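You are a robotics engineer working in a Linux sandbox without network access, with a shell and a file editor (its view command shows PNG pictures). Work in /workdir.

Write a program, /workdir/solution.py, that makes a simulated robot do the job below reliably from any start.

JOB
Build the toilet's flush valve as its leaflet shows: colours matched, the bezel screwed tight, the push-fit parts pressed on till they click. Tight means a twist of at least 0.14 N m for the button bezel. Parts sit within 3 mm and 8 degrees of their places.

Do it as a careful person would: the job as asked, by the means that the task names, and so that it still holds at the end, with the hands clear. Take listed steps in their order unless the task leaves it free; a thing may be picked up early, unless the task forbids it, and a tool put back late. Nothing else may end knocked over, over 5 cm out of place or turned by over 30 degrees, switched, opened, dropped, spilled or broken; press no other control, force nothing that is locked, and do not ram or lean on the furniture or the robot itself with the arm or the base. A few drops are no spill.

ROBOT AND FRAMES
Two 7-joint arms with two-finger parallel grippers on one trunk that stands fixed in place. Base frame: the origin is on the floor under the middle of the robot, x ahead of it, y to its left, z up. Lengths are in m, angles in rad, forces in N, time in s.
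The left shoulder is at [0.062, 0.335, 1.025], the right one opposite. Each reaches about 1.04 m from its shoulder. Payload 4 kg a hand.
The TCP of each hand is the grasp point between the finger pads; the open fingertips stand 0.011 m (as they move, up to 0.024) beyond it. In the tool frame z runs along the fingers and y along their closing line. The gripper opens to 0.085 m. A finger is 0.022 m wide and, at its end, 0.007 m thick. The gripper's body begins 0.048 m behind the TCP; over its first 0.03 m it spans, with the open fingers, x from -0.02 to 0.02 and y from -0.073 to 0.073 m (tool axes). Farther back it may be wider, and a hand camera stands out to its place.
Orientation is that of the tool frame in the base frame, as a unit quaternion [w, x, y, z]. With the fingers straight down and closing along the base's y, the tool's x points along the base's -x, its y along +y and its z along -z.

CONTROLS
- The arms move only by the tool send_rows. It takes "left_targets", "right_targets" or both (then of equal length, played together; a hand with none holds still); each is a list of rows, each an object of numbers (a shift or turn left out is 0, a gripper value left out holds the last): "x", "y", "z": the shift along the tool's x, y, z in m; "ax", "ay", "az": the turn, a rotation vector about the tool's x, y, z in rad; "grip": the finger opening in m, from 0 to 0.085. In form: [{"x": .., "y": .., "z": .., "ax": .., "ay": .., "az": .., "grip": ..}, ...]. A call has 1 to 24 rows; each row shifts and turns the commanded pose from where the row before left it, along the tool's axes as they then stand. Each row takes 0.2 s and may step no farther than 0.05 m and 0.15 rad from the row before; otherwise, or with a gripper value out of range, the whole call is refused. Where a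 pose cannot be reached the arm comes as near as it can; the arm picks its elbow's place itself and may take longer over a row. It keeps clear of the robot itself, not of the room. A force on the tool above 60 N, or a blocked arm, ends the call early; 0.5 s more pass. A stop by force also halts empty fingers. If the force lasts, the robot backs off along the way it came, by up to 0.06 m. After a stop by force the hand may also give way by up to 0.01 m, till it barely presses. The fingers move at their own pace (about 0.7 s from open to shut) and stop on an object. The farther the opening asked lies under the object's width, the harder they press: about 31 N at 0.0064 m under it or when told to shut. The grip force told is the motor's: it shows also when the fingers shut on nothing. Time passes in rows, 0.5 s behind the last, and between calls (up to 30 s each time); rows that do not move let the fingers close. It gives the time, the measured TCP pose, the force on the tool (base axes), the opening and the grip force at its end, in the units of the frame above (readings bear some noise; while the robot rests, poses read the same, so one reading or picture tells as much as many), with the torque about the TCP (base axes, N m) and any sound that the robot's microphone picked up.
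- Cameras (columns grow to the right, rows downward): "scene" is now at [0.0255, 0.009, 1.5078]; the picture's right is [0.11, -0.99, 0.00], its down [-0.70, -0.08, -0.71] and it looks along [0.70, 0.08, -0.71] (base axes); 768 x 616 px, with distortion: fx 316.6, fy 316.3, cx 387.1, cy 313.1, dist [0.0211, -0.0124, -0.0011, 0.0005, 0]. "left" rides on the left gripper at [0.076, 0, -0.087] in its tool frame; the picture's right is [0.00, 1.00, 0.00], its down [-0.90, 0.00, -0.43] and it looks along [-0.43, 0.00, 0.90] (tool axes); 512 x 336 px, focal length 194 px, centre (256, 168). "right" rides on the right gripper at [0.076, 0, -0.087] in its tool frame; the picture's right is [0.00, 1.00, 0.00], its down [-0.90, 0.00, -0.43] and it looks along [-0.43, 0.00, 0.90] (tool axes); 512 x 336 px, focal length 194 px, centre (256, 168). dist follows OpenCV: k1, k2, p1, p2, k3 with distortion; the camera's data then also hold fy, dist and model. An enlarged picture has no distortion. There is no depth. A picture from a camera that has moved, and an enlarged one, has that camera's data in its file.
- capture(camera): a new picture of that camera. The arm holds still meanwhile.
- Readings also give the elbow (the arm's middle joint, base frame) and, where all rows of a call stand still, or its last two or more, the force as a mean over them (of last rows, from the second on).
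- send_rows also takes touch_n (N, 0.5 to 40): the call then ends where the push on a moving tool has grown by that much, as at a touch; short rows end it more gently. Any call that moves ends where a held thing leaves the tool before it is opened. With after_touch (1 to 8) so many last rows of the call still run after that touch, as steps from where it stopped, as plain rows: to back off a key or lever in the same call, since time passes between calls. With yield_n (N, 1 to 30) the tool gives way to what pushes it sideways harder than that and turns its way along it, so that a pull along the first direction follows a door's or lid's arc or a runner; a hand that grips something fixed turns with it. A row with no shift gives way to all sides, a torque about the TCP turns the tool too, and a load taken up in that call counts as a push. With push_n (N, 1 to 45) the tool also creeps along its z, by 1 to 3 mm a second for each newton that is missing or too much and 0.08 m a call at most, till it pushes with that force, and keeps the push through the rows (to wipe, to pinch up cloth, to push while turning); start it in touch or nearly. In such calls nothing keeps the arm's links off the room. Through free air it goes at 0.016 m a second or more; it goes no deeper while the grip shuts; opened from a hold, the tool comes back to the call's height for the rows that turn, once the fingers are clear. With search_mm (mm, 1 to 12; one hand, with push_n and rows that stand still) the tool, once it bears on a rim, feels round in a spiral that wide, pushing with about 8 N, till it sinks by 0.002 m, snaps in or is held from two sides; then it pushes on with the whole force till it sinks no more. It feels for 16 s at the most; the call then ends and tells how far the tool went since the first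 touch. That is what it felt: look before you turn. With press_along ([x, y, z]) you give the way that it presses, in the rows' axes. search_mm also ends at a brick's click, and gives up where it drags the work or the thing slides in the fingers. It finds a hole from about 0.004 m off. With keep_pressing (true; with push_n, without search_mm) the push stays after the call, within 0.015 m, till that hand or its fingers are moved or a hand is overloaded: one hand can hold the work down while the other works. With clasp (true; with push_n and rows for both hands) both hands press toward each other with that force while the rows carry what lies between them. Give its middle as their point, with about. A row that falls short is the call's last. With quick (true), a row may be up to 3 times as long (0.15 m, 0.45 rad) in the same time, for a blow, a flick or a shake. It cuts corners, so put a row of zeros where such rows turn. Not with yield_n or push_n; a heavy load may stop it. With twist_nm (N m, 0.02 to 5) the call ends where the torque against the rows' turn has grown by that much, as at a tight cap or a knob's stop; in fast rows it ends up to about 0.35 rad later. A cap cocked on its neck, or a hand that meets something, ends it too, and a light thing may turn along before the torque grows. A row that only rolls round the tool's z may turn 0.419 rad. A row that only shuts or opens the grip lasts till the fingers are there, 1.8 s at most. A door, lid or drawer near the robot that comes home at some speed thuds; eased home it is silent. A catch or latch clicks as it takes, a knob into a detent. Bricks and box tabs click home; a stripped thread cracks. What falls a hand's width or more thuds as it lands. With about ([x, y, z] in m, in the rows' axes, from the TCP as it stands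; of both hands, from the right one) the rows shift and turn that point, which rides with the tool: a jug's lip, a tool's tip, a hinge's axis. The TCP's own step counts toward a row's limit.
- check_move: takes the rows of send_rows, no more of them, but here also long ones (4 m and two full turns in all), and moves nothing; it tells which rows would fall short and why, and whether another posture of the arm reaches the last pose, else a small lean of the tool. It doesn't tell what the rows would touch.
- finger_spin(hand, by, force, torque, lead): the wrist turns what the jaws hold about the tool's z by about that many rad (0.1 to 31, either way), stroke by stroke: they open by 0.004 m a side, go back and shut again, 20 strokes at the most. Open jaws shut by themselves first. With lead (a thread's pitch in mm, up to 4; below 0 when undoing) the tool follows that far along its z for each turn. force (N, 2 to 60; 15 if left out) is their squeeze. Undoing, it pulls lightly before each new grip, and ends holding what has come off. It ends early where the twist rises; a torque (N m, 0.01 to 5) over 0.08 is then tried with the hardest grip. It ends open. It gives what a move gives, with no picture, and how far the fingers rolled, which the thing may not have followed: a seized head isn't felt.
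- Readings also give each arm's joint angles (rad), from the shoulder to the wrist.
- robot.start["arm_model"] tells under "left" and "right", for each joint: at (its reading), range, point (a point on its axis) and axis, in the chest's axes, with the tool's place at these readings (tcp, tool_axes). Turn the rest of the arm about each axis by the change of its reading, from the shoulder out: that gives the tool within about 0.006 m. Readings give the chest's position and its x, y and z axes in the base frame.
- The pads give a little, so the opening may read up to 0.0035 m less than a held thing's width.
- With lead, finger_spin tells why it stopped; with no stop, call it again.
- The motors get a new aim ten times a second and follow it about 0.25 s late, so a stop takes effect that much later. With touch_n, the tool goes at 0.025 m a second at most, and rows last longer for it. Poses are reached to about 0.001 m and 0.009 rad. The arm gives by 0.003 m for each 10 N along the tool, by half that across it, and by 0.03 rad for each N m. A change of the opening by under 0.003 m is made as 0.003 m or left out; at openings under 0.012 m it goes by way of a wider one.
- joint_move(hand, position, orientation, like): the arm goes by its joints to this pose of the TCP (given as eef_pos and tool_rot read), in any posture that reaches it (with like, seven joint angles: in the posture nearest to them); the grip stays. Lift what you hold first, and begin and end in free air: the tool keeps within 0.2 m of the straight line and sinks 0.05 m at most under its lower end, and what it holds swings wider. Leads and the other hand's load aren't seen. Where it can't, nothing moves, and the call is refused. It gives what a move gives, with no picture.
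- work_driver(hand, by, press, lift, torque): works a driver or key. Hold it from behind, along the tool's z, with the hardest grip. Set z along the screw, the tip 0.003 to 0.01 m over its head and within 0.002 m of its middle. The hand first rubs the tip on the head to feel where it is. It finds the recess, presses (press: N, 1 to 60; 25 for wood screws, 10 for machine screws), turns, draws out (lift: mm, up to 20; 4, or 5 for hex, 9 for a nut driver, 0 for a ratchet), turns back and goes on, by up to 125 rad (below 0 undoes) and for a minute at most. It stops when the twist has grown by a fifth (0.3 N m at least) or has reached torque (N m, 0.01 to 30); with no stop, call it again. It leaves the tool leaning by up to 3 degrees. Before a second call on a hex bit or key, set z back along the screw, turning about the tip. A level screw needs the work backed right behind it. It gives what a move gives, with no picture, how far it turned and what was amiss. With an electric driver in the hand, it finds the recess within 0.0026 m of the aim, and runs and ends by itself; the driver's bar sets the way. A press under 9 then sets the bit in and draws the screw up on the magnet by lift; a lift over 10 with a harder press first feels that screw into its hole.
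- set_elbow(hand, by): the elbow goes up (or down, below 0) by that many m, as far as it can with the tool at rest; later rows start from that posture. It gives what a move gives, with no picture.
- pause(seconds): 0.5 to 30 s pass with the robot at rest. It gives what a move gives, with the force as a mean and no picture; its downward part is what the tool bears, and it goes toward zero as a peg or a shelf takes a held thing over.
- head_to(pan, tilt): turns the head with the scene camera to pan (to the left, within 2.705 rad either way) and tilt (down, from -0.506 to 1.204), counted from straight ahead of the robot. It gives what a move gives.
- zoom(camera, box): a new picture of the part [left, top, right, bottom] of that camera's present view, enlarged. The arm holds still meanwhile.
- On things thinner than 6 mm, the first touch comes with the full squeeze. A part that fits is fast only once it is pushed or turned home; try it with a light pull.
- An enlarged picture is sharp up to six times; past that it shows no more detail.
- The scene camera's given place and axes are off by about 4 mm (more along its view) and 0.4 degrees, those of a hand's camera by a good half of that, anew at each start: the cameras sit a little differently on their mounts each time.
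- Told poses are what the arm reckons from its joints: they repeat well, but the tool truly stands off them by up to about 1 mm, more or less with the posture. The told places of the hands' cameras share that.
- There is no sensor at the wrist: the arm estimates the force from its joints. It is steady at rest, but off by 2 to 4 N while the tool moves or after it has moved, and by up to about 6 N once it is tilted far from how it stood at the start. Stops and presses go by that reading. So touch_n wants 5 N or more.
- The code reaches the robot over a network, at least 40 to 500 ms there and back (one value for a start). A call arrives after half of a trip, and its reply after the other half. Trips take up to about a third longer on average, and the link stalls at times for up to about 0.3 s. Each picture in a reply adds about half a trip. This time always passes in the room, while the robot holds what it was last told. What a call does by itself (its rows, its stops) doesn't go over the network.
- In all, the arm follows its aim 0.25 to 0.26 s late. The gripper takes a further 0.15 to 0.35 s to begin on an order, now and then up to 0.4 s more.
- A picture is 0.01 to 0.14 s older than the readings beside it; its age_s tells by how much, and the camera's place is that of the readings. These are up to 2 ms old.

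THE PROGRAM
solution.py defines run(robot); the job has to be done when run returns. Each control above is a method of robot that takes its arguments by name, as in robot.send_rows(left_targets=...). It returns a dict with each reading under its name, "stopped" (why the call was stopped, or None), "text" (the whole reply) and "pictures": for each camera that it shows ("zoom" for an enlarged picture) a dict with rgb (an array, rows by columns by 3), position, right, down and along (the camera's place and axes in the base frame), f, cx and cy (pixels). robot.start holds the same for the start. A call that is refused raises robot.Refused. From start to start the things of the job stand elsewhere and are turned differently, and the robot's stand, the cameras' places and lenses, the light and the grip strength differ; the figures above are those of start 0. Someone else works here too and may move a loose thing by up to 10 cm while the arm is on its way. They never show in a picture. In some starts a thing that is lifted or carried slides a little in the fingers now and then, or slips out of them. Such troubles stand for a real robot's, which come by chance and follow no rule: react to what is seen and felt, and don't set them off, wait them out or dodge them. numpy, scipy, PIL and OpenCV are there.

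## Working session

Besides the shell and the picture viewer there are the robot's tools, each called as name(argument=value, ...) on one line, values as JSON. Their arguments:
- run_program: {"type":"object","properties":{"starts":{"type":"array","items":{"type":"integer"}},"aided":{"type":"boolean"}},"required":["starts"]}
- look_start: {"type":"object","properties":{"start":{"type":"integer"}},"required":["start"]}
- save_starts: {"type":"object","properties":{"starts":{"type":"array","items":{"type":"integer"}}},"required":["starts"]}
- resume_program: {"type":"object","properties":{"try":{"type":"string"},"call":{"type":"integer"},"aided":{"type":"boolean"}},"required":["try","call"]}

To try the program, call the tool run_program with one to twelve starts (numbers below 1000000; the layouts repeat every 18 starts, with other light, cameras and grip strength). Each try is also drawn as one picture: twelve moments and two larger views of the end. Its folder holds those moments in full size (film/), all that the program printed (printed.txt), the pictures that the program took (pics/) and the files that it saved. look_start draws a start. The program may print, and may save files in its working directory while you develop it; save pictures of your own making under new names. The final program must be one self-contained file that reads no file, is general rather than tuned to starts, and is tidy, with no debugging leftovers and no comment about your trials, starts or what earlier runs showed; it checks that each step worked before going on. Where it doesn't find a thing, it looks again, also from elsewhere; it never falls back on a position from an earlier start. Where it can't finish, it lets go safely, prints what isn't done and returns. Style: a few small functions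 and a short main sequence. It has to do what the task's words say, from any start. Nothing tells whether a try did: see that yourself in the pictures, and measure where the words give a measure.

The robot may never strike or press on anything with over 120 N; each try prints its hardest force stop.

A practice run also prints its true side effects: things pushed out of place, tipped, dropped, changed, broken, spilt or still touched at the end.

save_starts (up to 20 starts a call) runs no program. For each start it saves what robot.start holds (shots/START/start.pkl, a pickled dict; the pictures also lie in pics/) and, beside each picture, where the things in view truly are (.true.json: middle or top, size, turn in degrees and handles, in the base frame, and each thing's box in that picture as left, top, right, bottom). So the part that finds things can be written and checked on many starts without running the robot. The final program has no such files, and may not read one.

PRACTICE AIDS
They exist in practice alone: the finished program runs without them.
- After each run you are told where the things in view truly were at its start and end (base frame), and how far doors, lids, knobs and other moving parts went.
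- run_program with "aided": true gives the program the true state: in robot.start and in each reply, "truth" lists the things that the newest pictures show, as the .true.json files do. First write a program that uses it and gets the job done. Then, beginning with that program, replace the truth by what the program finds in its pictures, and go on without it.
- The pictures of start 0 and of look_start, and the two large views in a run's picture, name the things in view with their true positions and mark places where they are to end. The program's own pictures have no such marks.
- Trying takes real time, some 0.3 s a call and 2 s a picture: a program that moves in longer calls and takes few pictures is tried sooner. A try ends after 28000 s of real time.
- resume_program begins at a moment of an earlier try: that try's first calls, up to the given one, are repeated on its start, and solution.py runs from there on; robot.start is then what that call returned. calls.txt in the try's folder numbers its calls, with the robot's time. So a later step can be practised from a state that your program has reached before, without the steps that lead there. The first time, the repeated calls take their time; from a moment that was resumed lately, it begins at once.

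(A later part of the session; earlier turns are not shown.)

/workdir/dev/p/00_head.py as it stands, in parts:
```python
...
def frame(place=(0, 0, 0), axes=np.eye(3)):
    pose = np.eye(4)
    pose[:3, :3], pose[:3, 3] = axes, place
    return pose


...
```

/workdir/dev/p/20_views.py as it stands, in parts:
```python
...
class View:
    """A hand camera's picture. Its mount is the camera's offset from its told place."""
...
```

View /tmp/a.png

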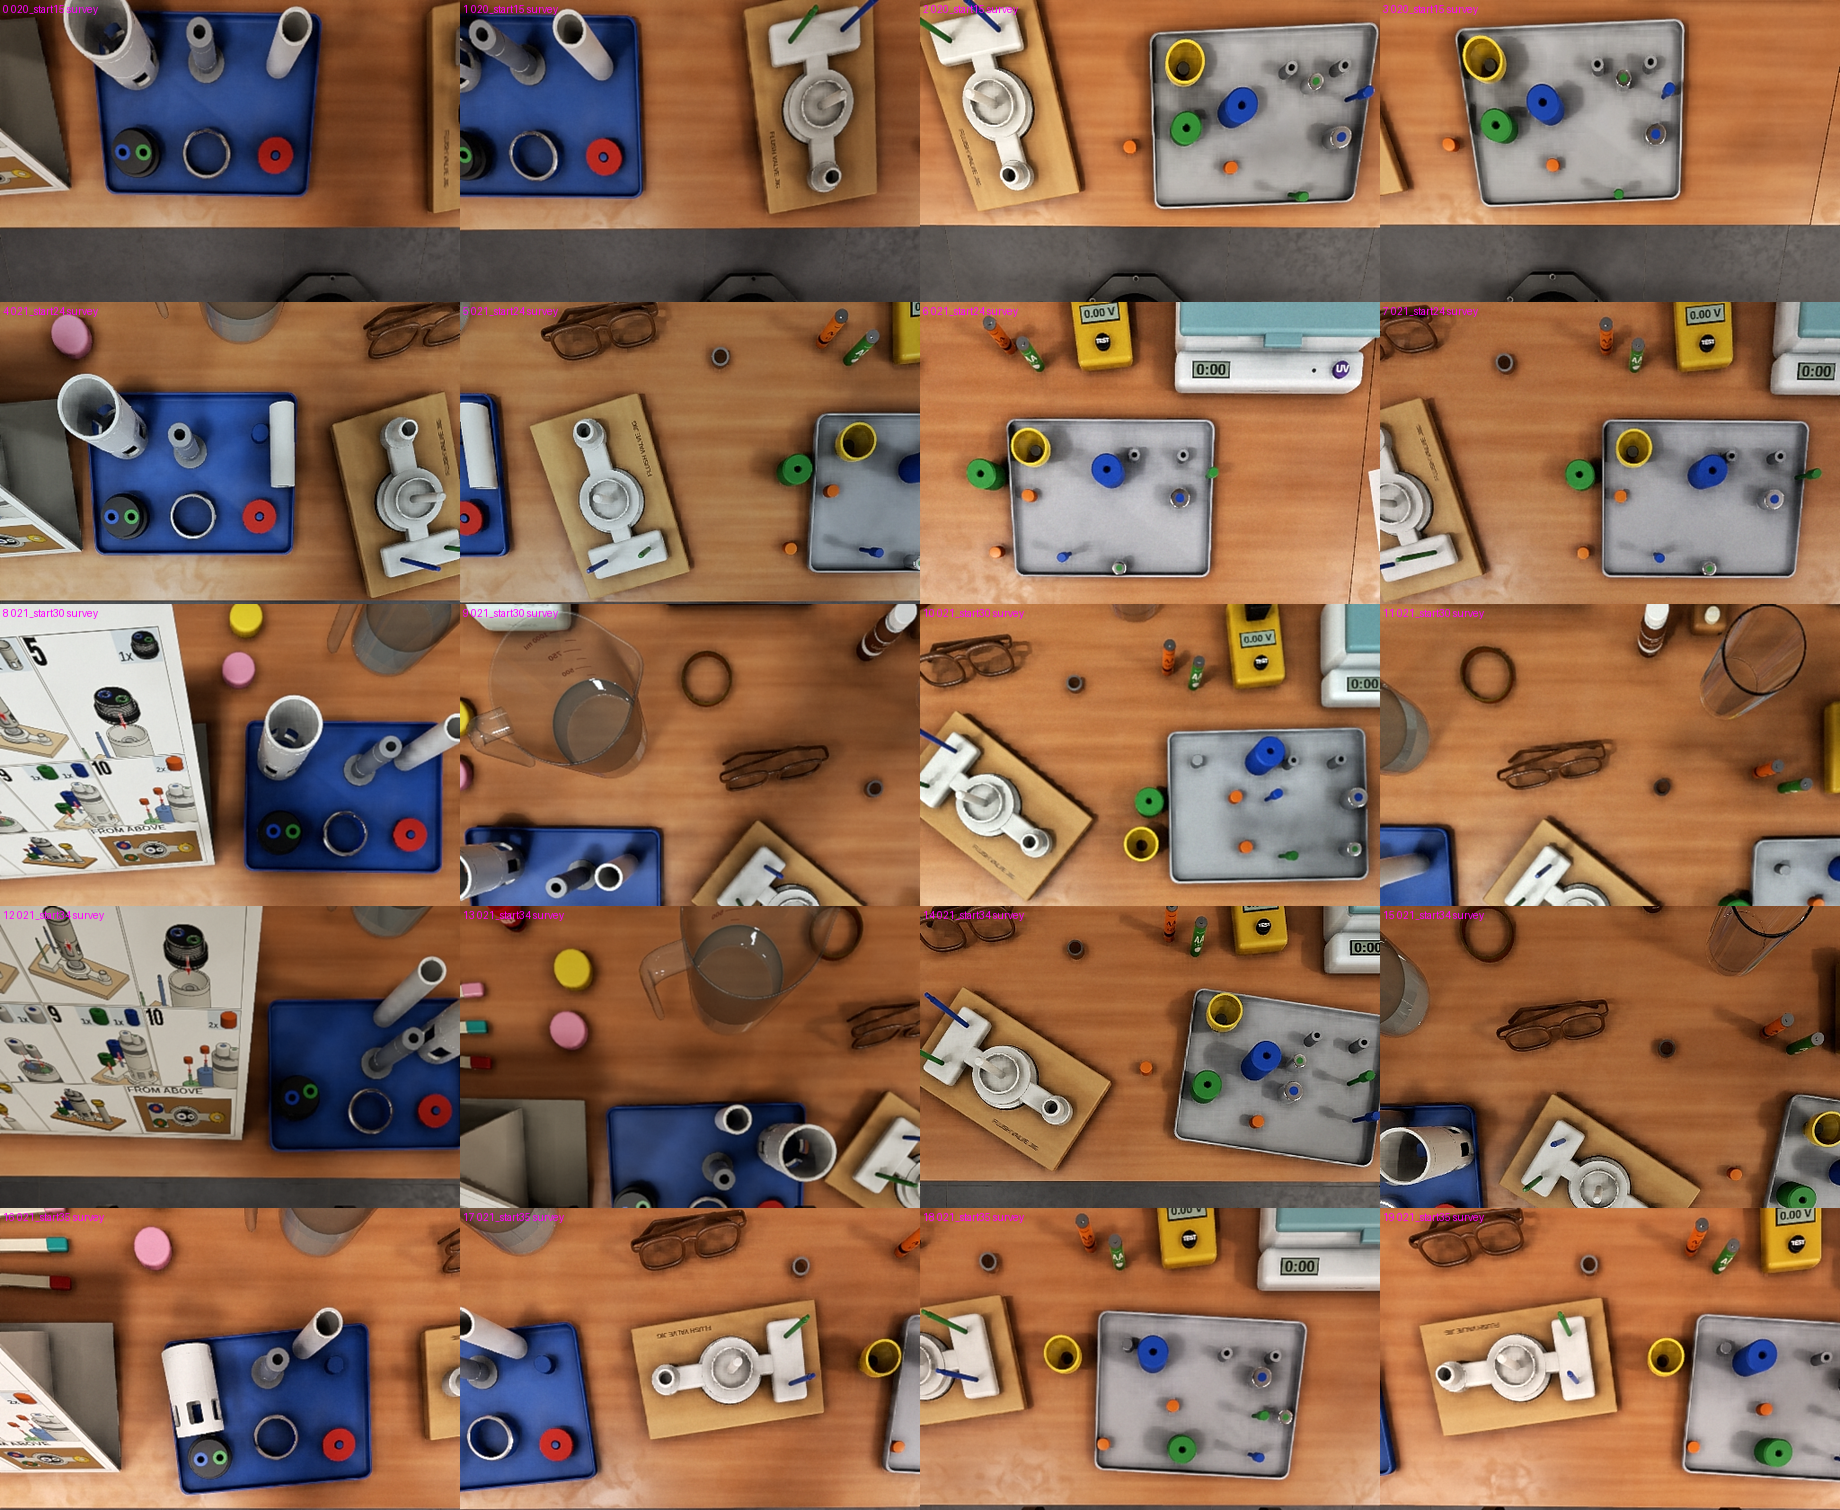

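```bash
cd /workdir; ls; ls dev dev/p runs; cat dev/p/00_head.py dev/p/10_shapes.py dev/p/15_tables.py
```

```text
dev
pics
runs
shots
solution.py
start0
dev:
base0.py
base1.py
collect.py
exp1.py
lib.py
meas.py
mont.py
p
showp.py

dev/p:
00_head.py
10_shapes.py
15_tables.py
20_views.py
30_hand.py

runs:
002_start1
003_start0
004_start8
005_start1
006_start8
007_start8
008_start8
009_start8
010_start8
011_start8
012_start8
013_start8
014_start8
015_start8
016_start8
017_start8
018_start8
019_start8
020_start0
020_start15
020_start5
021_start24
021_start30
021_start34
021_start35
"""Builds the toilet's flush valve on its jig, in the order of the leaflet.

Every part is a turned shape. It is found by matching its edges in the hand cameras' pictures,
taken with a grip that is planned clear of its surroundings, lined up on the jig by eye, pressed
home by force and then looked at again. Lengths are in m, except in the shape tables (mm).
"""
import itertools
from dataclasses import dataclass

import cv2
import numpy as np
from scipy.spatial import ConvexHull, cKDTree
from scipy.spatial.transform import Rotation

MM = 0.001
UP = np.array([0.0, 0.0, 1.0])


# ------------------------------------------------------------------------------------ geometry

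def frame(place=(0, 0, 0), axes=np.eye(3)):
    pose = np.eye(4)
    pose[:3, :3], pose[:3, 3] = axes, place
    return pose


def turn(vector):
    return Rotation.from_rotvec(vector).as_matrix()


def carry(pose, points):
    return np.asarray(points) @ pose[:3, :3].T + pose[:3, 3]


def local(pose, points):
    return (np.asarray(points) - pose[:3, 3]) @ pose[:3, :3]


def shifted(pose, by):
    return frame(pose[:3, 3] + by, pose[:3, :3])


def turned(pose, vector, about):
    return frame(about - turn(vector) @ about, turn(vector)) @ pose


def unit(vectors):
    return vectors / (np.linalg.norm(vectors, axis=-1, keepdims=True) + 1e-12)


def wrap(angle):
    return (angle + np.pi) % (2 * np.pi) - np.pi


def heading(vector):
    return np.arctan2(vector[..., 1], vector[..., 0])


def tilt(pose):
    return np.arccos(np.clip(pose[2, 2], -1, 1))


def aim(yaw, lean, roll=0.0):
    """Tool axes: fingers down, camera side toward yaw, then leant so that the camera side rises."""
    return turn([0, 0, yaw]) @ turn([roll, 0, 0]) @ turn([0, -lean, 0]) @ np.diag([1.0, -1, -1])


def aim_angles(axes):
    yaw, roll, pitch = Rotation.from_matrix(axes @ np.diag([1.0, -1, -1])).as_euler("ZXY")
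    return np.array([yaw, -pitch, roll])


# -------------------------------------------------------------------------------------- shapes

def ring(radius, height, angles):
    return np.stack(np.broadcast_arrays(radius * np.cos(angles), radius * np.sin(angles), height), -1)


def round_angles(radius, gap, least=12):
    return np.linspace(0, 2 * np.pi, max(least, int(2 * np.pi * radius / gap)), endpoint=False)


class Turned:
    """A body of revolution; its profile runs anticlockwise in (radius, height)."""

    def __init__(self, colour, profile, at=(0, 0, 0)):
        self.colour = colour
        self.start = np.reshape(profile, (-1, 2)) * MM
        self.run = np.roll(self.start, -1, 0) - self.start
        self.normal = unit(self.run[:, ::-1] * [1, -1])
        self.at = np.array(at) * MM

    def edges(self, eye):
        """Points on its rims and silhouettes, with the edge's direction and the way out."""
        eye, found = eye - self.at, []
        for (r, z), run, normal, before in zip(self.start, self.run, self.normal, np.roll(self.normal, 1, 0)):
            if r > 0 and normal @ before < 0.95:
                angles = round_angles(r, 3.5 * MM, 20)
                found.append((ring(r, z, angles), ring(1, 0, angles + np.pi / 2),
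                              ring(*unit(normal + before), angles)))
            if normal[0] > 0.3 and run[1] > 3 * MM:
                swing = (r + normal[1] / normal[0] * (z - eye[2])) / (np.hypot(*eye[:2]) + 1e-9)
                count = int(run[1] / (3 * MM))
                share = (np.arange(count) + 0.5) / count
                for side in (-1, 1) if abs(swing) < 1 else ():
                    angles = np.full(count, heading(eye) + side * np.arccos(swing))
                    found.append((ring(r + share * run[0], z + share * run[1], angles),
                                  ring(*unit(run), angles), ring(*normal, angles)))
        points, along, out = map(np.concatenate, zip(*found))
        return points + self.at, along, out

    def skin(self, gap):
        """Points all over its surface, with the way out."""
        found = []
        for start, run, normal in zip(self.start, self.run, self.normal):
            count = int(np.linalg.norm(run) / gap) + 1
            for r, z in start + np.outer(np.arange(count) + 0.5, run) / count:
                if r > 0:
                    angles = round_angles(r, gap, 6)
                    found.append((ring(r, z, angles), ring(*normal, angles)))
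        points, out = map(np.concatenate, zip(*found))
        return points + self.at, out

    def hides(self, points, eye):
        x, y, z = (points - self.at).T[:, :, None]
        ray = (eye - points).T[:, :, None]
        (r, height), (widen, rise) = self.start.T, self.run.T
        t0, t1 = (height - z) / (ray[2] + 1e-9), rise / (ray[2] + 1e-9)
        x, y = x + t0 * ray[0], y + t0 * ray[1]
        a = t1 ** 2 * (ray[0] ** 2 + ray[1] ** 2) - widen ** 2 + 1e-18
        b = t1 * (x * ray[0] + y * ray[1]) - r * widen
        square = b * b - a * (x * x + y * y - r * r)
        share = (-b + np.sqrt(np.abs(square)) * np.array([-1, 1])[:, None, None]) / a
        return ((square > 0) & (share >= 0) & (share <= 1) & (t0 + share * t1 > 0)).any((0, 2))


class Block:
    """A box between two corners. It hides things and is in the way, but gives no edges."""

    def __init__(self, colour, low, high):
        self.colour, self.low, self.high = colour, np.array(low) * MM, np.array(high) * MM

    def edges(self, eye):
        return np.zeros((3, 0, 3))

    def skin(self, gap):
        x, y = (np.linspace(a, b, int((b - a) / gap) + 2) for a, b in zip(self.low[:2], self.high))
        points = np.array(list(itertools.product(x, y, self.high[2:])))
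        return points, np.tile(UP, (len(points), 1))

    def hides(self, points, eye):
        ray = eye - points + 1e-12
        one, other = (self.low - points) / ray, (self.high - points) / ray
        enter, leave = np.minimum(one, other).max(1), np.maximum(one, other).min(1)
        return (enter < leave) & (leave > 0) & (enter < 0.9)


@dataclass
class Thing:
    """Shapes at a pose."""
    shapes: list
    pose: np.ndarray

    def at(self, pose):
        return Thing(self.shapes, pose)

    def hides(self, points, eye):
        points, eye = local(self.pose, points), local(self.pose, eye)
        return np.any([shape.hides(points, eye) for shape in self.shapes], 0)

    def shows(self, points, out, eye, screens):
        points = points + 0.3 * MM * out
        return ~np.any([thing.hides(points, eye) for thing in (self, *screens)], 0)

    def edges(self, eye, screens=()):
        found = [shape.edges(local(self.pose, eye)) for shape in self.shapes]
        points, along, out = (np.concatenate(each) @ self.pose[:3, :3].T for each in zip(*found))
        points += self.pose[:3, 3]
        seen = self.shows(points, out, eye, screens)
        return points[seen], along[seen]

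    def patches(self, eye, gap, screens=()):
        """Visible surface points that face the eye, by colour."""
        found = {}
        for shape in self.shapes:
            if shape.colour:
                points, out = shape.skin(gap)
                points, out = carry(self.pose, points), out @ self.pose[:3, :3].T
                facing = np.sum(out * unit(eye - points), 1) > 0.35
                points, out = points[facing], out[facing]
                found.setdefault(shape.colour, []).append(points[self.shows(points, out, eye, screens)])
        return {colour: np.concatenate(each) for colour, each in found.items() if sum(map(len, each))}

    def cloud(self, gap=4 * MM):
        return carry(self.pose, np.concatenate([shape.skin(gap)[0] for shape in self.shapes]))


def dot(colour, inner, outer, at):
    return Turned(colour, [inner, 0, outer, 0, outer, 0.01, inner, 0.01], at)


def guide_rod(colour, y):
    return Turned(colour, [0, 30, 3, 30, 3, 88, 2.3, 88, 2.3, 97, 0, 97], (-70, y, 0))


def push_rod(colour):
    return [Turned(colour, [0, 0, 2.2, 0, 2.8, 0.8, 2.8, 28, 6, 28, 6, 39, 5, 40, 0, 40])]


def button(colour, r, mark):
    return [Turned(None, [0, 12, 6.3, 12, 6.3, 0, r, 0, r, 19, r - 1, 20, 0, 20]), dot(colour, 0, mark, (0, 0, 20))]


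def float_body(colour, h):
    return [Turned(colour, [3.8, 1.2, 5, 0, 16, 0, 17.5, 1.5, 17.5, h - 1.5, 16, h, 5, h, 3.8, h - 1.2])]


JIG = [Turned("white", [0, 14, 40, 14, 40, 22, 36, 22, 36, 30, 24.7, 30, 24.7, 36.5, 23, 36.5, 23, 30, 5, 30,
                        5, 78.5, 3.5, 80, 0, 80]),
       Turned("white", [7.7, 14, 18, 14, 18, 30, 11, 30, 11, 46, 7.7, 46], (80, 0, 0)),
       guide_rod("blue", 28), guide_rod("green", -28),
       Block("white", (-88, -46, 14), (-52, 46, 30)), Block("white", (-52, -12, 14), (64, 12, 26)),
       Block("tan", (-115, -70, 0), (115, 70, 14))]
SHAPES = {
    "washer": [Turned("red", [5.5, 0, 21, 0, 21, 5, 5.5, 5])],
    "piston": [Turned("grey", [5.5, 0, 20.5, 0, 20.5, 4, 11, 4, 11, 82, 5.5, 82])],
    "cage": [Turned("white", [25.5, 0, 28.5, 0, 28.5, 100, 25.5, 100])],
    "head": [Turned("black", [0, 0, 25, 0, 25, 8, 28.5, 8, 28.5, 20, 24.5, 20, 24.5, 34, 0, 34]),
             dot("blue", 4, 7.5, (-11, 0, 34)), dot("green", 4, 7.5, (12.5, 0, 34))],
    "bezel": [Turned(None, [25, 0, 28.5, 0, 28.5, 17, 27.5, 18, 25, 18])],
    "blue rod": push_rod("blue"), "green rod": push_rod("green"),
    "large button": button("blue", 12.5, 5.6), "small button": button("green", 9, 4.1),
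    "blue float": float_body("blue", 44), "green float": float_body("green", 30),
    "stop": [Turned("orange", [0, 9, 2.6, 9, 2.6, 0, 8, 0, 8, 12, 7, 13, 0, 13])],
    "tube": [Turned("white", [11.3, 0, 14, 0, 14, 95, 11.3, 95])],
    "funnel": [Turned("yellow", [8, 0, 11, 0, 11, 10, 14, 10, 20.5, 26, 20.5, 36, 18, 36, 18, 26, 8, 12])],
}
```

```bash
cd /workdir; cat dev/p/20_views.py dev/p/30_hand.py dev/lib.py /tmp/t.py
```

```text
# ------------------------------------------------------------------------------------ pictures

HUES = {"red": (358, 16, 0.5), "orange": (25, 10, 0.78), "tan": (34, 9, 0.35), "yellow": (49, 10, 0.6),
        "green": (122, 40, 0.35), "blue": (222, 22, 0.45)}


def ramp(value, low, high):
    return np.clip((value - low) / (high - low), 0, 1)


class View:
    """A hand camera's picture. Its mount is the camera's offset from its told place."""

    def __init__(self, picture, mount, hand):
        axes = Rotation.from_matrix(np.transpose([picture[k] for k in ("right", "down", "along")]))
        self.told, self.mount, self.hand = frame(picture["position"], axes.as_matrix()), mount, hand
        self.lens = np.array([[picture["f"], 0, picture["cx"] - 0.5], [0, picture["f"], picture["cy"] - 0.5],
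                              [0, 0, 1]])
        rgb = cv2.GaussianBlur(picture["rgb"].astype(np.float32) / 255, (0, 0), 0.7)
        self.image, self.hsv = np.sqrt(rgb + 0.01), cv2.cvtColor(rgb + 0.01, cv2.COLOR_RGB2HSV)
        self.size = np.array(rgb.shape[1::-1])

    @property
    def pose(self):
        return self.told @ self.mount

    @property
    def eye(self):
        return self.pose[:3, 3]

    def pixels(self, points):
        points = local(self.pose, points) @ self.lens.T
        return (points[..., :2] / np.maximum(points[..., 2:], 1e-3)).astype(np.float32)

    def holds(self, points, margin=3):
        pixels = self.pixels(points)
        return ((pixels > margin) & (pixels < self.size - margin)).all(-1)

    def sample(self, image, points):
        return cv2.remap(image, self.pixels(points), None, cv2.INTER_LINEAR, borderMode=cv2.BORDER_REPLICATE)

    def colour(self, name):
        """How much each pixel looks like that colour, from 0 to 1."""
        hue, saturation, value = cv2.split(self.hsv)
        if name == "black":
            return ramp(value, 0.42, 0.25) * ramp(saturation * value, 0.14, 0.07)
        if name in ("white", "grey"):
            return ramp(saturation, 0.45, 0.3) * ramp(value, *((0.15, 0.4) if name == "white" else (0.05, 0.15)))
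        middle, width, least = HUES[name]
        off = np.abs((hue - middle + 180) % 360 - 180)
        return ramp(off, width * 1.3, width * 0.7) * ramp(saturation, least - 0.1, least + 0.05)

    def match(self, thing, reach, screens=()):
        """For each visible edge point: the way across the edge, how far off the picture has it, how clearly."""
        points, along = thing.edges(self.eye, (self.hand, *screens))
        across = np.cross(along, unit(points - self.eye))
        keep = self.holds(points) & (np.linalg.norm(across, axis=1) > 0.15)
        points, across = points[keep], unit(across[keep])
        if not len(points):
            return points, across, np.zeros(0), np.zeros(0)
        pixel = local(self.pose, points)[:, 2] / self.lens[0, 0]
        along = np.cross(across, unit(points - self.eye))
        width = max(reach / pixel.mean(), 1.2)
        steps = np.arange(-np.ceil(2 * width) - 3, np.ceil(2 * width) + 4) / 2
        lines = points[:, None] + steps[:, None] * (across * pixel[:, None])[:, None]
        shades = sum(self.sample(self.image, lines + (k * along * pixel[:, None])[:, None]) for k in (-2, 0, 2)) / 3
        slope = np.linalg.norm(shades[:, 2:] - shades[:, :-2], axis=2)
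        left, peak, right = slope[:, :-2], slope[:, 1:-1], slope[:, 2:]
        offsets = steps[2:-2] + np.clip((right - left) / (4 * (2 * peak - left - right) + 1e-9), -0.25, 0.25)
        clear = ((peak >= left) & (peak >= right)) * peak ** 2 / (peak ** 2 + 0.02 ** 2)
        clear *= np.exp(-(offsets / width) ** 2)
        best = np.arange(len(points)), clear.argmax(1)
        return points, across, offsets[best] * pixel, clear[best]


def fit(thing, views, slack, reaches=(3, 2, 1.3, 0.8, 0.5, 0.4), axes=np.eye(3), screens=()):
    """Moves a thing onto its edges in the views; slack is how far it may shift and turn along the axes."""
    moved, guess, middle = np.zeros(6), thing.pose, thing.cloud(8 * MM).mean(0)
    for reach in np.array(reaches) * MM:
        matches = [view.match(thing, reach, screens) for view in views]
        points, across, offsets, clear = map(np.concatenate, zip(*matches))
        lever = np.cross(points - middle - axes @ moved[:3], across)
        rows = np.hstack([across @ axes, lever @ axes]) * slack
        step = robust_step(rows, offsets, clear, reach, moved / slack)
        moved += step * slack
        thing = thing.at(shifted(turned(guess, axes @ moved[3:], middle), axes @ moved[:3]))
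    return thing


def robust_step(rows, offsets, clear, reach, moved):
    """Least squares that discounts stray matches and holds each unknown near zero."""
    step = np.zeros(rows.shape[1])
    for _ in range(3):
        weights = clear / (reach ** 2 + (2 * (offsets - rows @ step)) ** 2)
        step = np.linalg.solve((rows.T * weights) @ rows + np.eye(len(step)), (rows.T * weights) @ offsets - moved)
    return step


def likeness(thing, views, screens=()):
    """How well the views bear a thing out, from 0 to 1: by its edges and by each of its colours."""
    clear = np.concatenate([view.match(thing, 0.4 * MM, screens)[3] for view in views])
    colours = {}
    for view in views:
        for name, points in thing.patches(view.eye, 5 * MM, (view.hand, *screens)).items():
            points = points[view.holds(points)]
            if len(points):
                colours.setdefault(name, []).extend(view.sample(view.colour(name), points[None])[0])
    return clear.sum() / (len(clear) + 10) * np.prod([ramp(np.mean(each), -0.1, 0.7) for each in colours.values()])


# ------------------------------------------------------------------------------------ the hand

def fingertip(opening):
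    """How far the fingertips stand beyond the TCP."""
    return np.sqrt(0.0568 ** 2 - (opening / 2 - 0.00544) ** 2) - 0.032


def hand_blocks(opening):
    """The hand at that opening, in the tool frame."""
    y, z = opening / 2 / MM, fingertip(opening) / MM
    middle = (y + 25 + 62) / 2
    finger = [((-11, y, z - 38), (11, y + 7.5, z)), ((-8, y + 7, z - 44), (8, y + 13.5, z - 6)),
              ((-14, y, z - 52), (14, y + 20, z - 36)), ((-14, y + 15, z - 60), (14, max(y + 33, middle - 6), z - 41)),
              ((-14, y + 19, z - 76), (14, max(y + 31, middle + 7), z - 56)), ((-14, 30, z - 103), (14, 70, z - 74)),
              ((-19, min(y + 1, y / 2 + 8), z - 70), (19, y + 13, z - 52))]
    mirrored = [((x0, -y1, z0), (x1, -y0, z1)) for (x0, y0, z0), (x1, y1, z1) in finger]
    body = [((-19, -32, -102), (19, 32, -48)), ((-38, -24, -200), (38, 24, -100)), ((-26, -38, -200), (26, 38, -100)),
            ((-53, -18, -121), (-30, 18, -81)), ((60, -14, -120), (100, 14, -90)), ((30, -47, -167), (81, 47, -135)),
            ((-45, -45, -360), (45, 45, -200))]
    return [Block(None, *corners) for corners in finger + mirrored + body]
import glob,pickle,sys,time
exec(''.join(open(f).read() for f in sorted(glob.glob('/workdir/dev/p/*.py'))))
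NAMES={'washer':'seal washer','piston':'lift piston','cage':'valve cage','head':'valve head','bezel':'button bezel','blue rod':'blue push rod','green rod':'green push rod','large button':'large flush button','small button':'small flush button','blue float':'blue float','green float':'green float','stop':'float stop','tube':'overflow tube','funnel':'overflow funnel'}
def mkview(p,mount=None):
    v=View(p,np.eye(4) if mount is None else mount,Thing(hand_blocks(p.get('width',0.085)),p['tool'])); v.rgb=p['rgb']; return v
def draw(v,things,sc=2,screens=(),gamma=0.7,crop=None):
    im=cv2.resize((255*(v.rgb/255.)**gamma).astype(np.uint8),None,fx=sc,fy=sc,interpolation=cv2.INTER_CUBIC)
    for t in things:
        P,_=t.edges(v.eye,(v.hand,*screens))
        if len(P):
            for u in (v.pixels(P)+0.5)*sc-0.5:
                if np.abs(u).max()<1e4: cv2.circle(im,tuple((u*16).round().astype(int)),int(16*1.1),(255,0,255),-1,cv2.LINE_AA,4)
    if crop is not None:
        c=((v.pixels(things[0].cloud().mean(0))+.5)*sc); im=cv2.getRectSubPix(im,crop,(float(c[0]),float(c[1])))
    return im
def sheet(ims,cols,out='/tmp/a.png'):
    h=max(i.shape[0] for i in ims); w=max(i.shape[1] for i in ims); W=np.zeros((h*((len(ims)+cols-1)//cols),w*cols,3),np.uint8)
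    for k,i in enumerate(ims): W[k//cols*h:k//cols*h+i.shape[0],k%cols*w:k%cols*w+i.shape[1]]=i
    cv2.imwrite(out,W[...,::-1])
def label(im,s): cv2.putText(im,s,(3,14),0,0.45,(0,255,255),1,cv2.LINE_AA); return im
exec(open('/workdir/dev/lib.py').read())
P,T=pickle.load(open('runs/006_start8/pics.pkl','rb'))
print([(i,p['name']) for i,p in enumerate(P)][11::2], list(T)[:20])
ims=[]
for k,i in zip(sys.argv[1::2],map(int,sys.argv[2::2])):
    t=[t for t in T.values() if t['name']==NAMES[k]]; V=[mkview(P[j]) for j in (i,i+1)]
    t=min(t,key=lambda t:np.linalg.norm(V[0].pixels(np.array(t['centre']))-[256,168]))
    th=Thing(SHAPES[k],frame([*t['centre'][:2],t['foot_top_z'][0]],turn([0,0,np.radians(t['yaw'])])))
    for v in V:
        t0=time.time(); f=fit(th,[v],np.array([.005,.005,.003,.004,.004,.2 if k=='head' else 1e-6]),reaches=(4,3,2,2,1.3,1,.8,.5,.4,.3)); 
        print(k,((f.pose[:3,3]-th.pose[:3,3])*1000).round(1),round(likeness(f,[v]),2),round(time.time()-t0,2)); ims.append(draw(v,[f],1.9,crop=(640,640)))
sheet(ims,3)
```

```bash
cd /workdir; cat dev/base1.py; cat dev/collect.py
```

```text
import numpy as np, os, sys, time, pickle
from scipy.spatial.transform import Rotation as Rot
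FLIP=np.diag([1.,-1,-1])
CAMP=np.array([0.076,0,-0.087]); CAMR=np.array([[0,1,0],[-0.9024,0,-0.431],[-0.431,0,0.9024]])
SH={'left':np.array([0.062,0.335,1.025]),'right':np.array([0.062,-0.335,1.025])}
def frame(p,R=np.eye(3)):
    T=np.eye(4); T[:3,:3]=R; T[:3,3]=p; return T
def aim(yaw,lean=0.,roll=0.): return Rot.from_euler('ZYX',[yaw,-lean,0]).as_matrix()@Rot.from_rotvec([roll,0,0]).as_matrix()@FLIP
def angles(R):
    M=R@FLIP; y=R[:,1]
    yaw=np.arctan2(y[0],-y[1]); N=Rot.from_rotvec([0,0,-yaw]).as_matrix()@M
    roll=np.arcsin(N[2,1]); N=Rot.from_rotvec([-roll,0,0]).as_matrix()@N
    return np.array([yaw,np.arctan2(N[2,0],N[0,0]),roll])
def aim(yaw,lean=0.,roll=0.): return Rot.from_euler('ZXY',[yaw,roll,-lean]).as_matrix()@FLIP
def tip(w): return 0.011+np.sqrt(0.0568**2-(w/2-0.00544)**2)-0.04304
def up(T,d): return frame(T[:3,3]+[0,0,d],T[:3,:3])
TR={}
class Arm:
    def __init__(s,robot,side): s.robot=robot; s.side=side; s.r=robot.start; s.note(robot.start)
    def note(s,r):
        for t in r.get('truth',[]): TR[t['name']+('' if t['name']!='float stop' else 'A' if t['centre'][0]>0.635 else 'B')]=t
    def get(s,k): return s.r[s.side+'_'+k]
    @property
    def pose(s):
        w,x,y,z=s.get('tool_rot'); return frame(s.get('eef_pos'),Rot.from_quat([x,y,z,w]).as_matrix())
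    def do(s,name,**k):
        s.r=getattr(s.robot,name)(**k); s.note(s.r); return s.r
    def send(s,rows,**k):
        for i in range(0,len(rows),24):
            s.do('send_rows',**{s.side+'_targets':rows[i:i+24]},**k)
            if s.r['stopped']: break
        return s.r
    def extra(s):
        keep=[l for l in s.r['text'].split('\n') if not any(l.startswith(a) for a in ('left_','right_','chest','head pan','time_s')) and 'joints allow' not in l]
        return ' | '.join(keep)
    def say(s,tag):
        print(f"{tag:14s} t={s.r['time_s']} p={s.get('eef_pos')} a={np.degrees(angles(s.pose[:3,:3])).round(1)} F={s.get('ft_force')} M={s.get('wrist_torque')} w={s.get('width')} g={s.get('grasp_force')} {s.extra()[:400]}")
    def rows(s,G,step=0.04):
        T=s.pose; a0=angles(T[:3,:3]); a1=angles(G[:3,:3])
        n=int(max(1,np.ceil(np.linalg.norm(G[:3,3]-T[:3,3])/step),np.ceil(np.abs(a1-a0).sum()/0.14)))
        P=[frame(T[:3,3]+(G[:3,3]-T[:3,3])*k,aim(*(a0+(a1-a0)*k))) for k in np.linspace(0,1,n+1)]
        out=[]
        for A,B in zip(P,P[1:]):
            D=np.linalg.inv(A)@B
            out.append(dict(zip(['x','y','z','ax','ay','az'],map(float,[*D[:3,3],*Rot.from_matrix(D[:3,:3]).as_rotvec()]))))
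        return out
    def go(s,G,step=0.04,tag=None,**k):
        s.send(s.rows(G,step),**k)
        e=(s.pose[:3,3]-G[:3,3])*1000
        if tag or np.abs(e).max()>3: s.say((tag or 'SHORT')+str(e.round(1)))
    def grip(s,w): s.send([{'grip':float(w)}])
    def jump(s,G):
        W=G[:3,3]-0.3095*G[:3,2]-SH[s.side]; az=np.arctan2(W[1],W[0]); yaw=angles(G[:3,:3])[0]; sg=1 if s.side=='left' else -1
        q=Rot.from_matrix(G[:3,:3]).as_quat()
        s.do('joint_move',hand=s.side,position=G[:3,3].tolist(),orientation=[q[3],q[0],q[1],q[2]],like=[-sg*az,0.5,0,1.4,0,1.1,sg*(az-yaw)])
    def rest(s,t=0.5): s.do('pause',seconds=t)
    def zoom(s,P,half):
        T=s.pose; c=CAMR@(T[:3,:3].T@(np.array(P)-T[:3,3])-CAMP)
        u,v=256+193.6*c[0]/c[2],168+193.6*c[1]/c[2]; h=min(168,max(28,193.6*half/c[2]))
        u=np.clip(u,h*512/336,512-h*512/336); v=np.clip(v,h,336-h)
        r=s.robot.zoom(camera=s.side,box=[float(u-h*512/336),float(v-h),float(u+h*512/336),float(v+h)]); s.note(r)
        pic=r['pictures']['zoom']; pic['tool']=T; pic['hand']=s.side; pic['width']=s.get('width'); pic['truth']=r.get('truth')
        return pic
    def down(s): return (s.pose[:3,:3].T@[0,0,-1]).tolist()
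def look_pose(P,yaw,lean,dist,d=(-0.36,0,0.93)):
    R=aim(yaw,lean); return frame(np.array(P)-R@np.array(d)*dist-R@CAMP,R)
import pickle
def run(robot):
    L=Arm(robot,'left'); R=Arm(robot,'right'); out=[]; truth={}
    def keep(A,r,kind):
        p=list(r['pictures'].values())[0]; p.update(tool=A.pose,hand=A.side,kind=kind,width=A.get('width')); out.append(p)
        for t in r.get('truth',[]): truth[t['name']+str(t['centre'])]=t
    def cam(c,yaw,lean):
        Rm=aim(yaw,lean); return frame(np.array(c)-Rm@CAMP,Rm)
    R.jump(cam([0.46,-0.41,1.23],0,0.5)); L.jump(cam([0.46,0.42,1.23],0,0.5))
    for A,ys in ((L,(0.42,0.26,0.1)),(R,(-0.41,-0.24,-0.07))):
        for x,lean,yy in ((0.44,0.45,ys),(0.64,0.3,ys[::-1])):
            for y in yy:
                A.go(cam([x,y,1.23],0,lean)); A.rest()
                keep(A,robot.zoom(camera=A.side,box=[106,0,406,197]),'survey')
        pass
        J=[t for t in truth.values() if t['name']=='flush valve outlet']
        if J:
          J=np.array([*J[0]['centre'][:2],0.86]); w=J-SH[A.side]; az=np.arctan2(w[1],w[0])
          for spin,lean in ((0,0.75),(-1.2,0.6),(1.2,0.6)):
            R0=aim(az,lean); d=np.array([-0.2,0,0.98]); los=R0@d; Rm=Rot.from_rotvec(los*spin).as_matrix()@R0
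            A.go(frame(J-los*0.36-Rm@CAMP,Rm)); A.rest(); p=A.zoom(J,0.1); p.update(kind='jig'); out.append(p)
        A.go(cam([0.46,ys[0],1.23],0,0.5))
    pickle.dump((out,list(truth.values())),open('pics.pkl','wb'))
```

```bash
cd /workdir; python3 - <<'E'
import pickle
P,T=pickle.load(open('runs/006_start8/pics.pkl','rb'))
print(P[11]['tool'], P[11].keys(), P[11]['f'],P[11]['cx'],P[11]['cy'])
print([(i,p['name']) for i,p in enumerate(P)])
print(list(T.values())[0])
E
```

```text
(array([0.5376, 0.323 , 0.9734]), array([[ 0.9200016 ,  0.00703704,  0.39185142],
       [ 0.00863637, -0.99996002, -0.00231903],
       [ 0.39181944,  0.00551768, -0.92002559]])) dict_keys(['position', 'right', 'down', 'along', 'f', 'cx', 'cy', 'age_s', 'rgb', 'tool', 'name', 'hand']) 1161.3 258.1 254.4
[(0, 'jig'), (1, 'jig'), (2, 'jig'), (3, 'jig'), (4, 'jig'), (5, 'jig'), (6, 'jig'), (7, 'jig'), (8, 'jig'), (9, 'jig'), (10, 'jig'), (11, 'seal washer'), (12, 'seal washer'), (13, 'lift piston'), (14, 'lift piston'), (15, 'overflow tube'), (16, 'overflow tube'), (17, 'valve cage'), (18, 'valve cage'), (19, 'valve head'), (20, 'valve head'), (21, 'button bezel'), (22, 'button bezel'), (23, 'blue float'), (24, 'blue float'), (25, 'green float'), (26, 'green float'), (27, 'float stop'), (28, 'float stop'), (29, 'overflow funnel'), (30, 'overflow funnel'), (31, 'large flush button'), (32, 'large flush button'), (33, 'small flush button'), (34, 'small flush button'), (35, 'green push rod'), (36, 'green push rod'), (37, 'blue push rod'), (38, 'blue push rod')]
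{'name': 'flush valve outlet', 'centre': [0.631, 0.126, 0.876], 'size': [0.23, 0.14, 0.097], 'yaw': -87.0, 'tilt': 0, 'foot_top_z': [0.828, 0.925]}
```

```bash
cd /workdir; python3 - <<'E'
s=open('dev/lib.py').read()
s=s.replace("""    v=View(p,""","""    if isinstance(p['tool'],tuple): p['tool']=frame(*p['tool'])
    v=View(p,""")
open('dev/lib.py','w').write(s)
E
rm -f /tmp/a.png; python3 /tmp/t.py washer 11 piston 13 tube 15
```

```text
[(11, 'seal washer'), (13, 'lift piston'), (15, 'overflow tube'), (17, 'valve cage'), (19, 'valve head'), (21, 'button bezel'), (23, 'blue float'), (25, 'green float'), (27, 'float stop'), (29, 'overflow funnel'), (31, 'large flush button'), (33, 'small flush button'), (35, 'green push rod'), (37, 'blue push rod')] ['flush valve outlet', 'seal washer', 'lift piston', 'blue float', 'blue push rod', 'green float', 'green push rod', 'valve cage', 'valve head', 'button bezel', 'overflow tube', 'overflow funnel', 'float stop', 'large flush button', 'small flush button']
washer [-1.  -2.3 -0.7] 0.65 0.02
washer [-2.8 -2.4  2.3] 0.64 0.02
piston [-0.1 -2.6  1.8] 0.69 0.02
piston [-0.7 -2.5 -0.8] 0.45 0.03
tube [ 0.2 -2.3 -0.7] 0.53 0.02
tube [-6.7 -0.9  3.9] 0.7 0.02
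```

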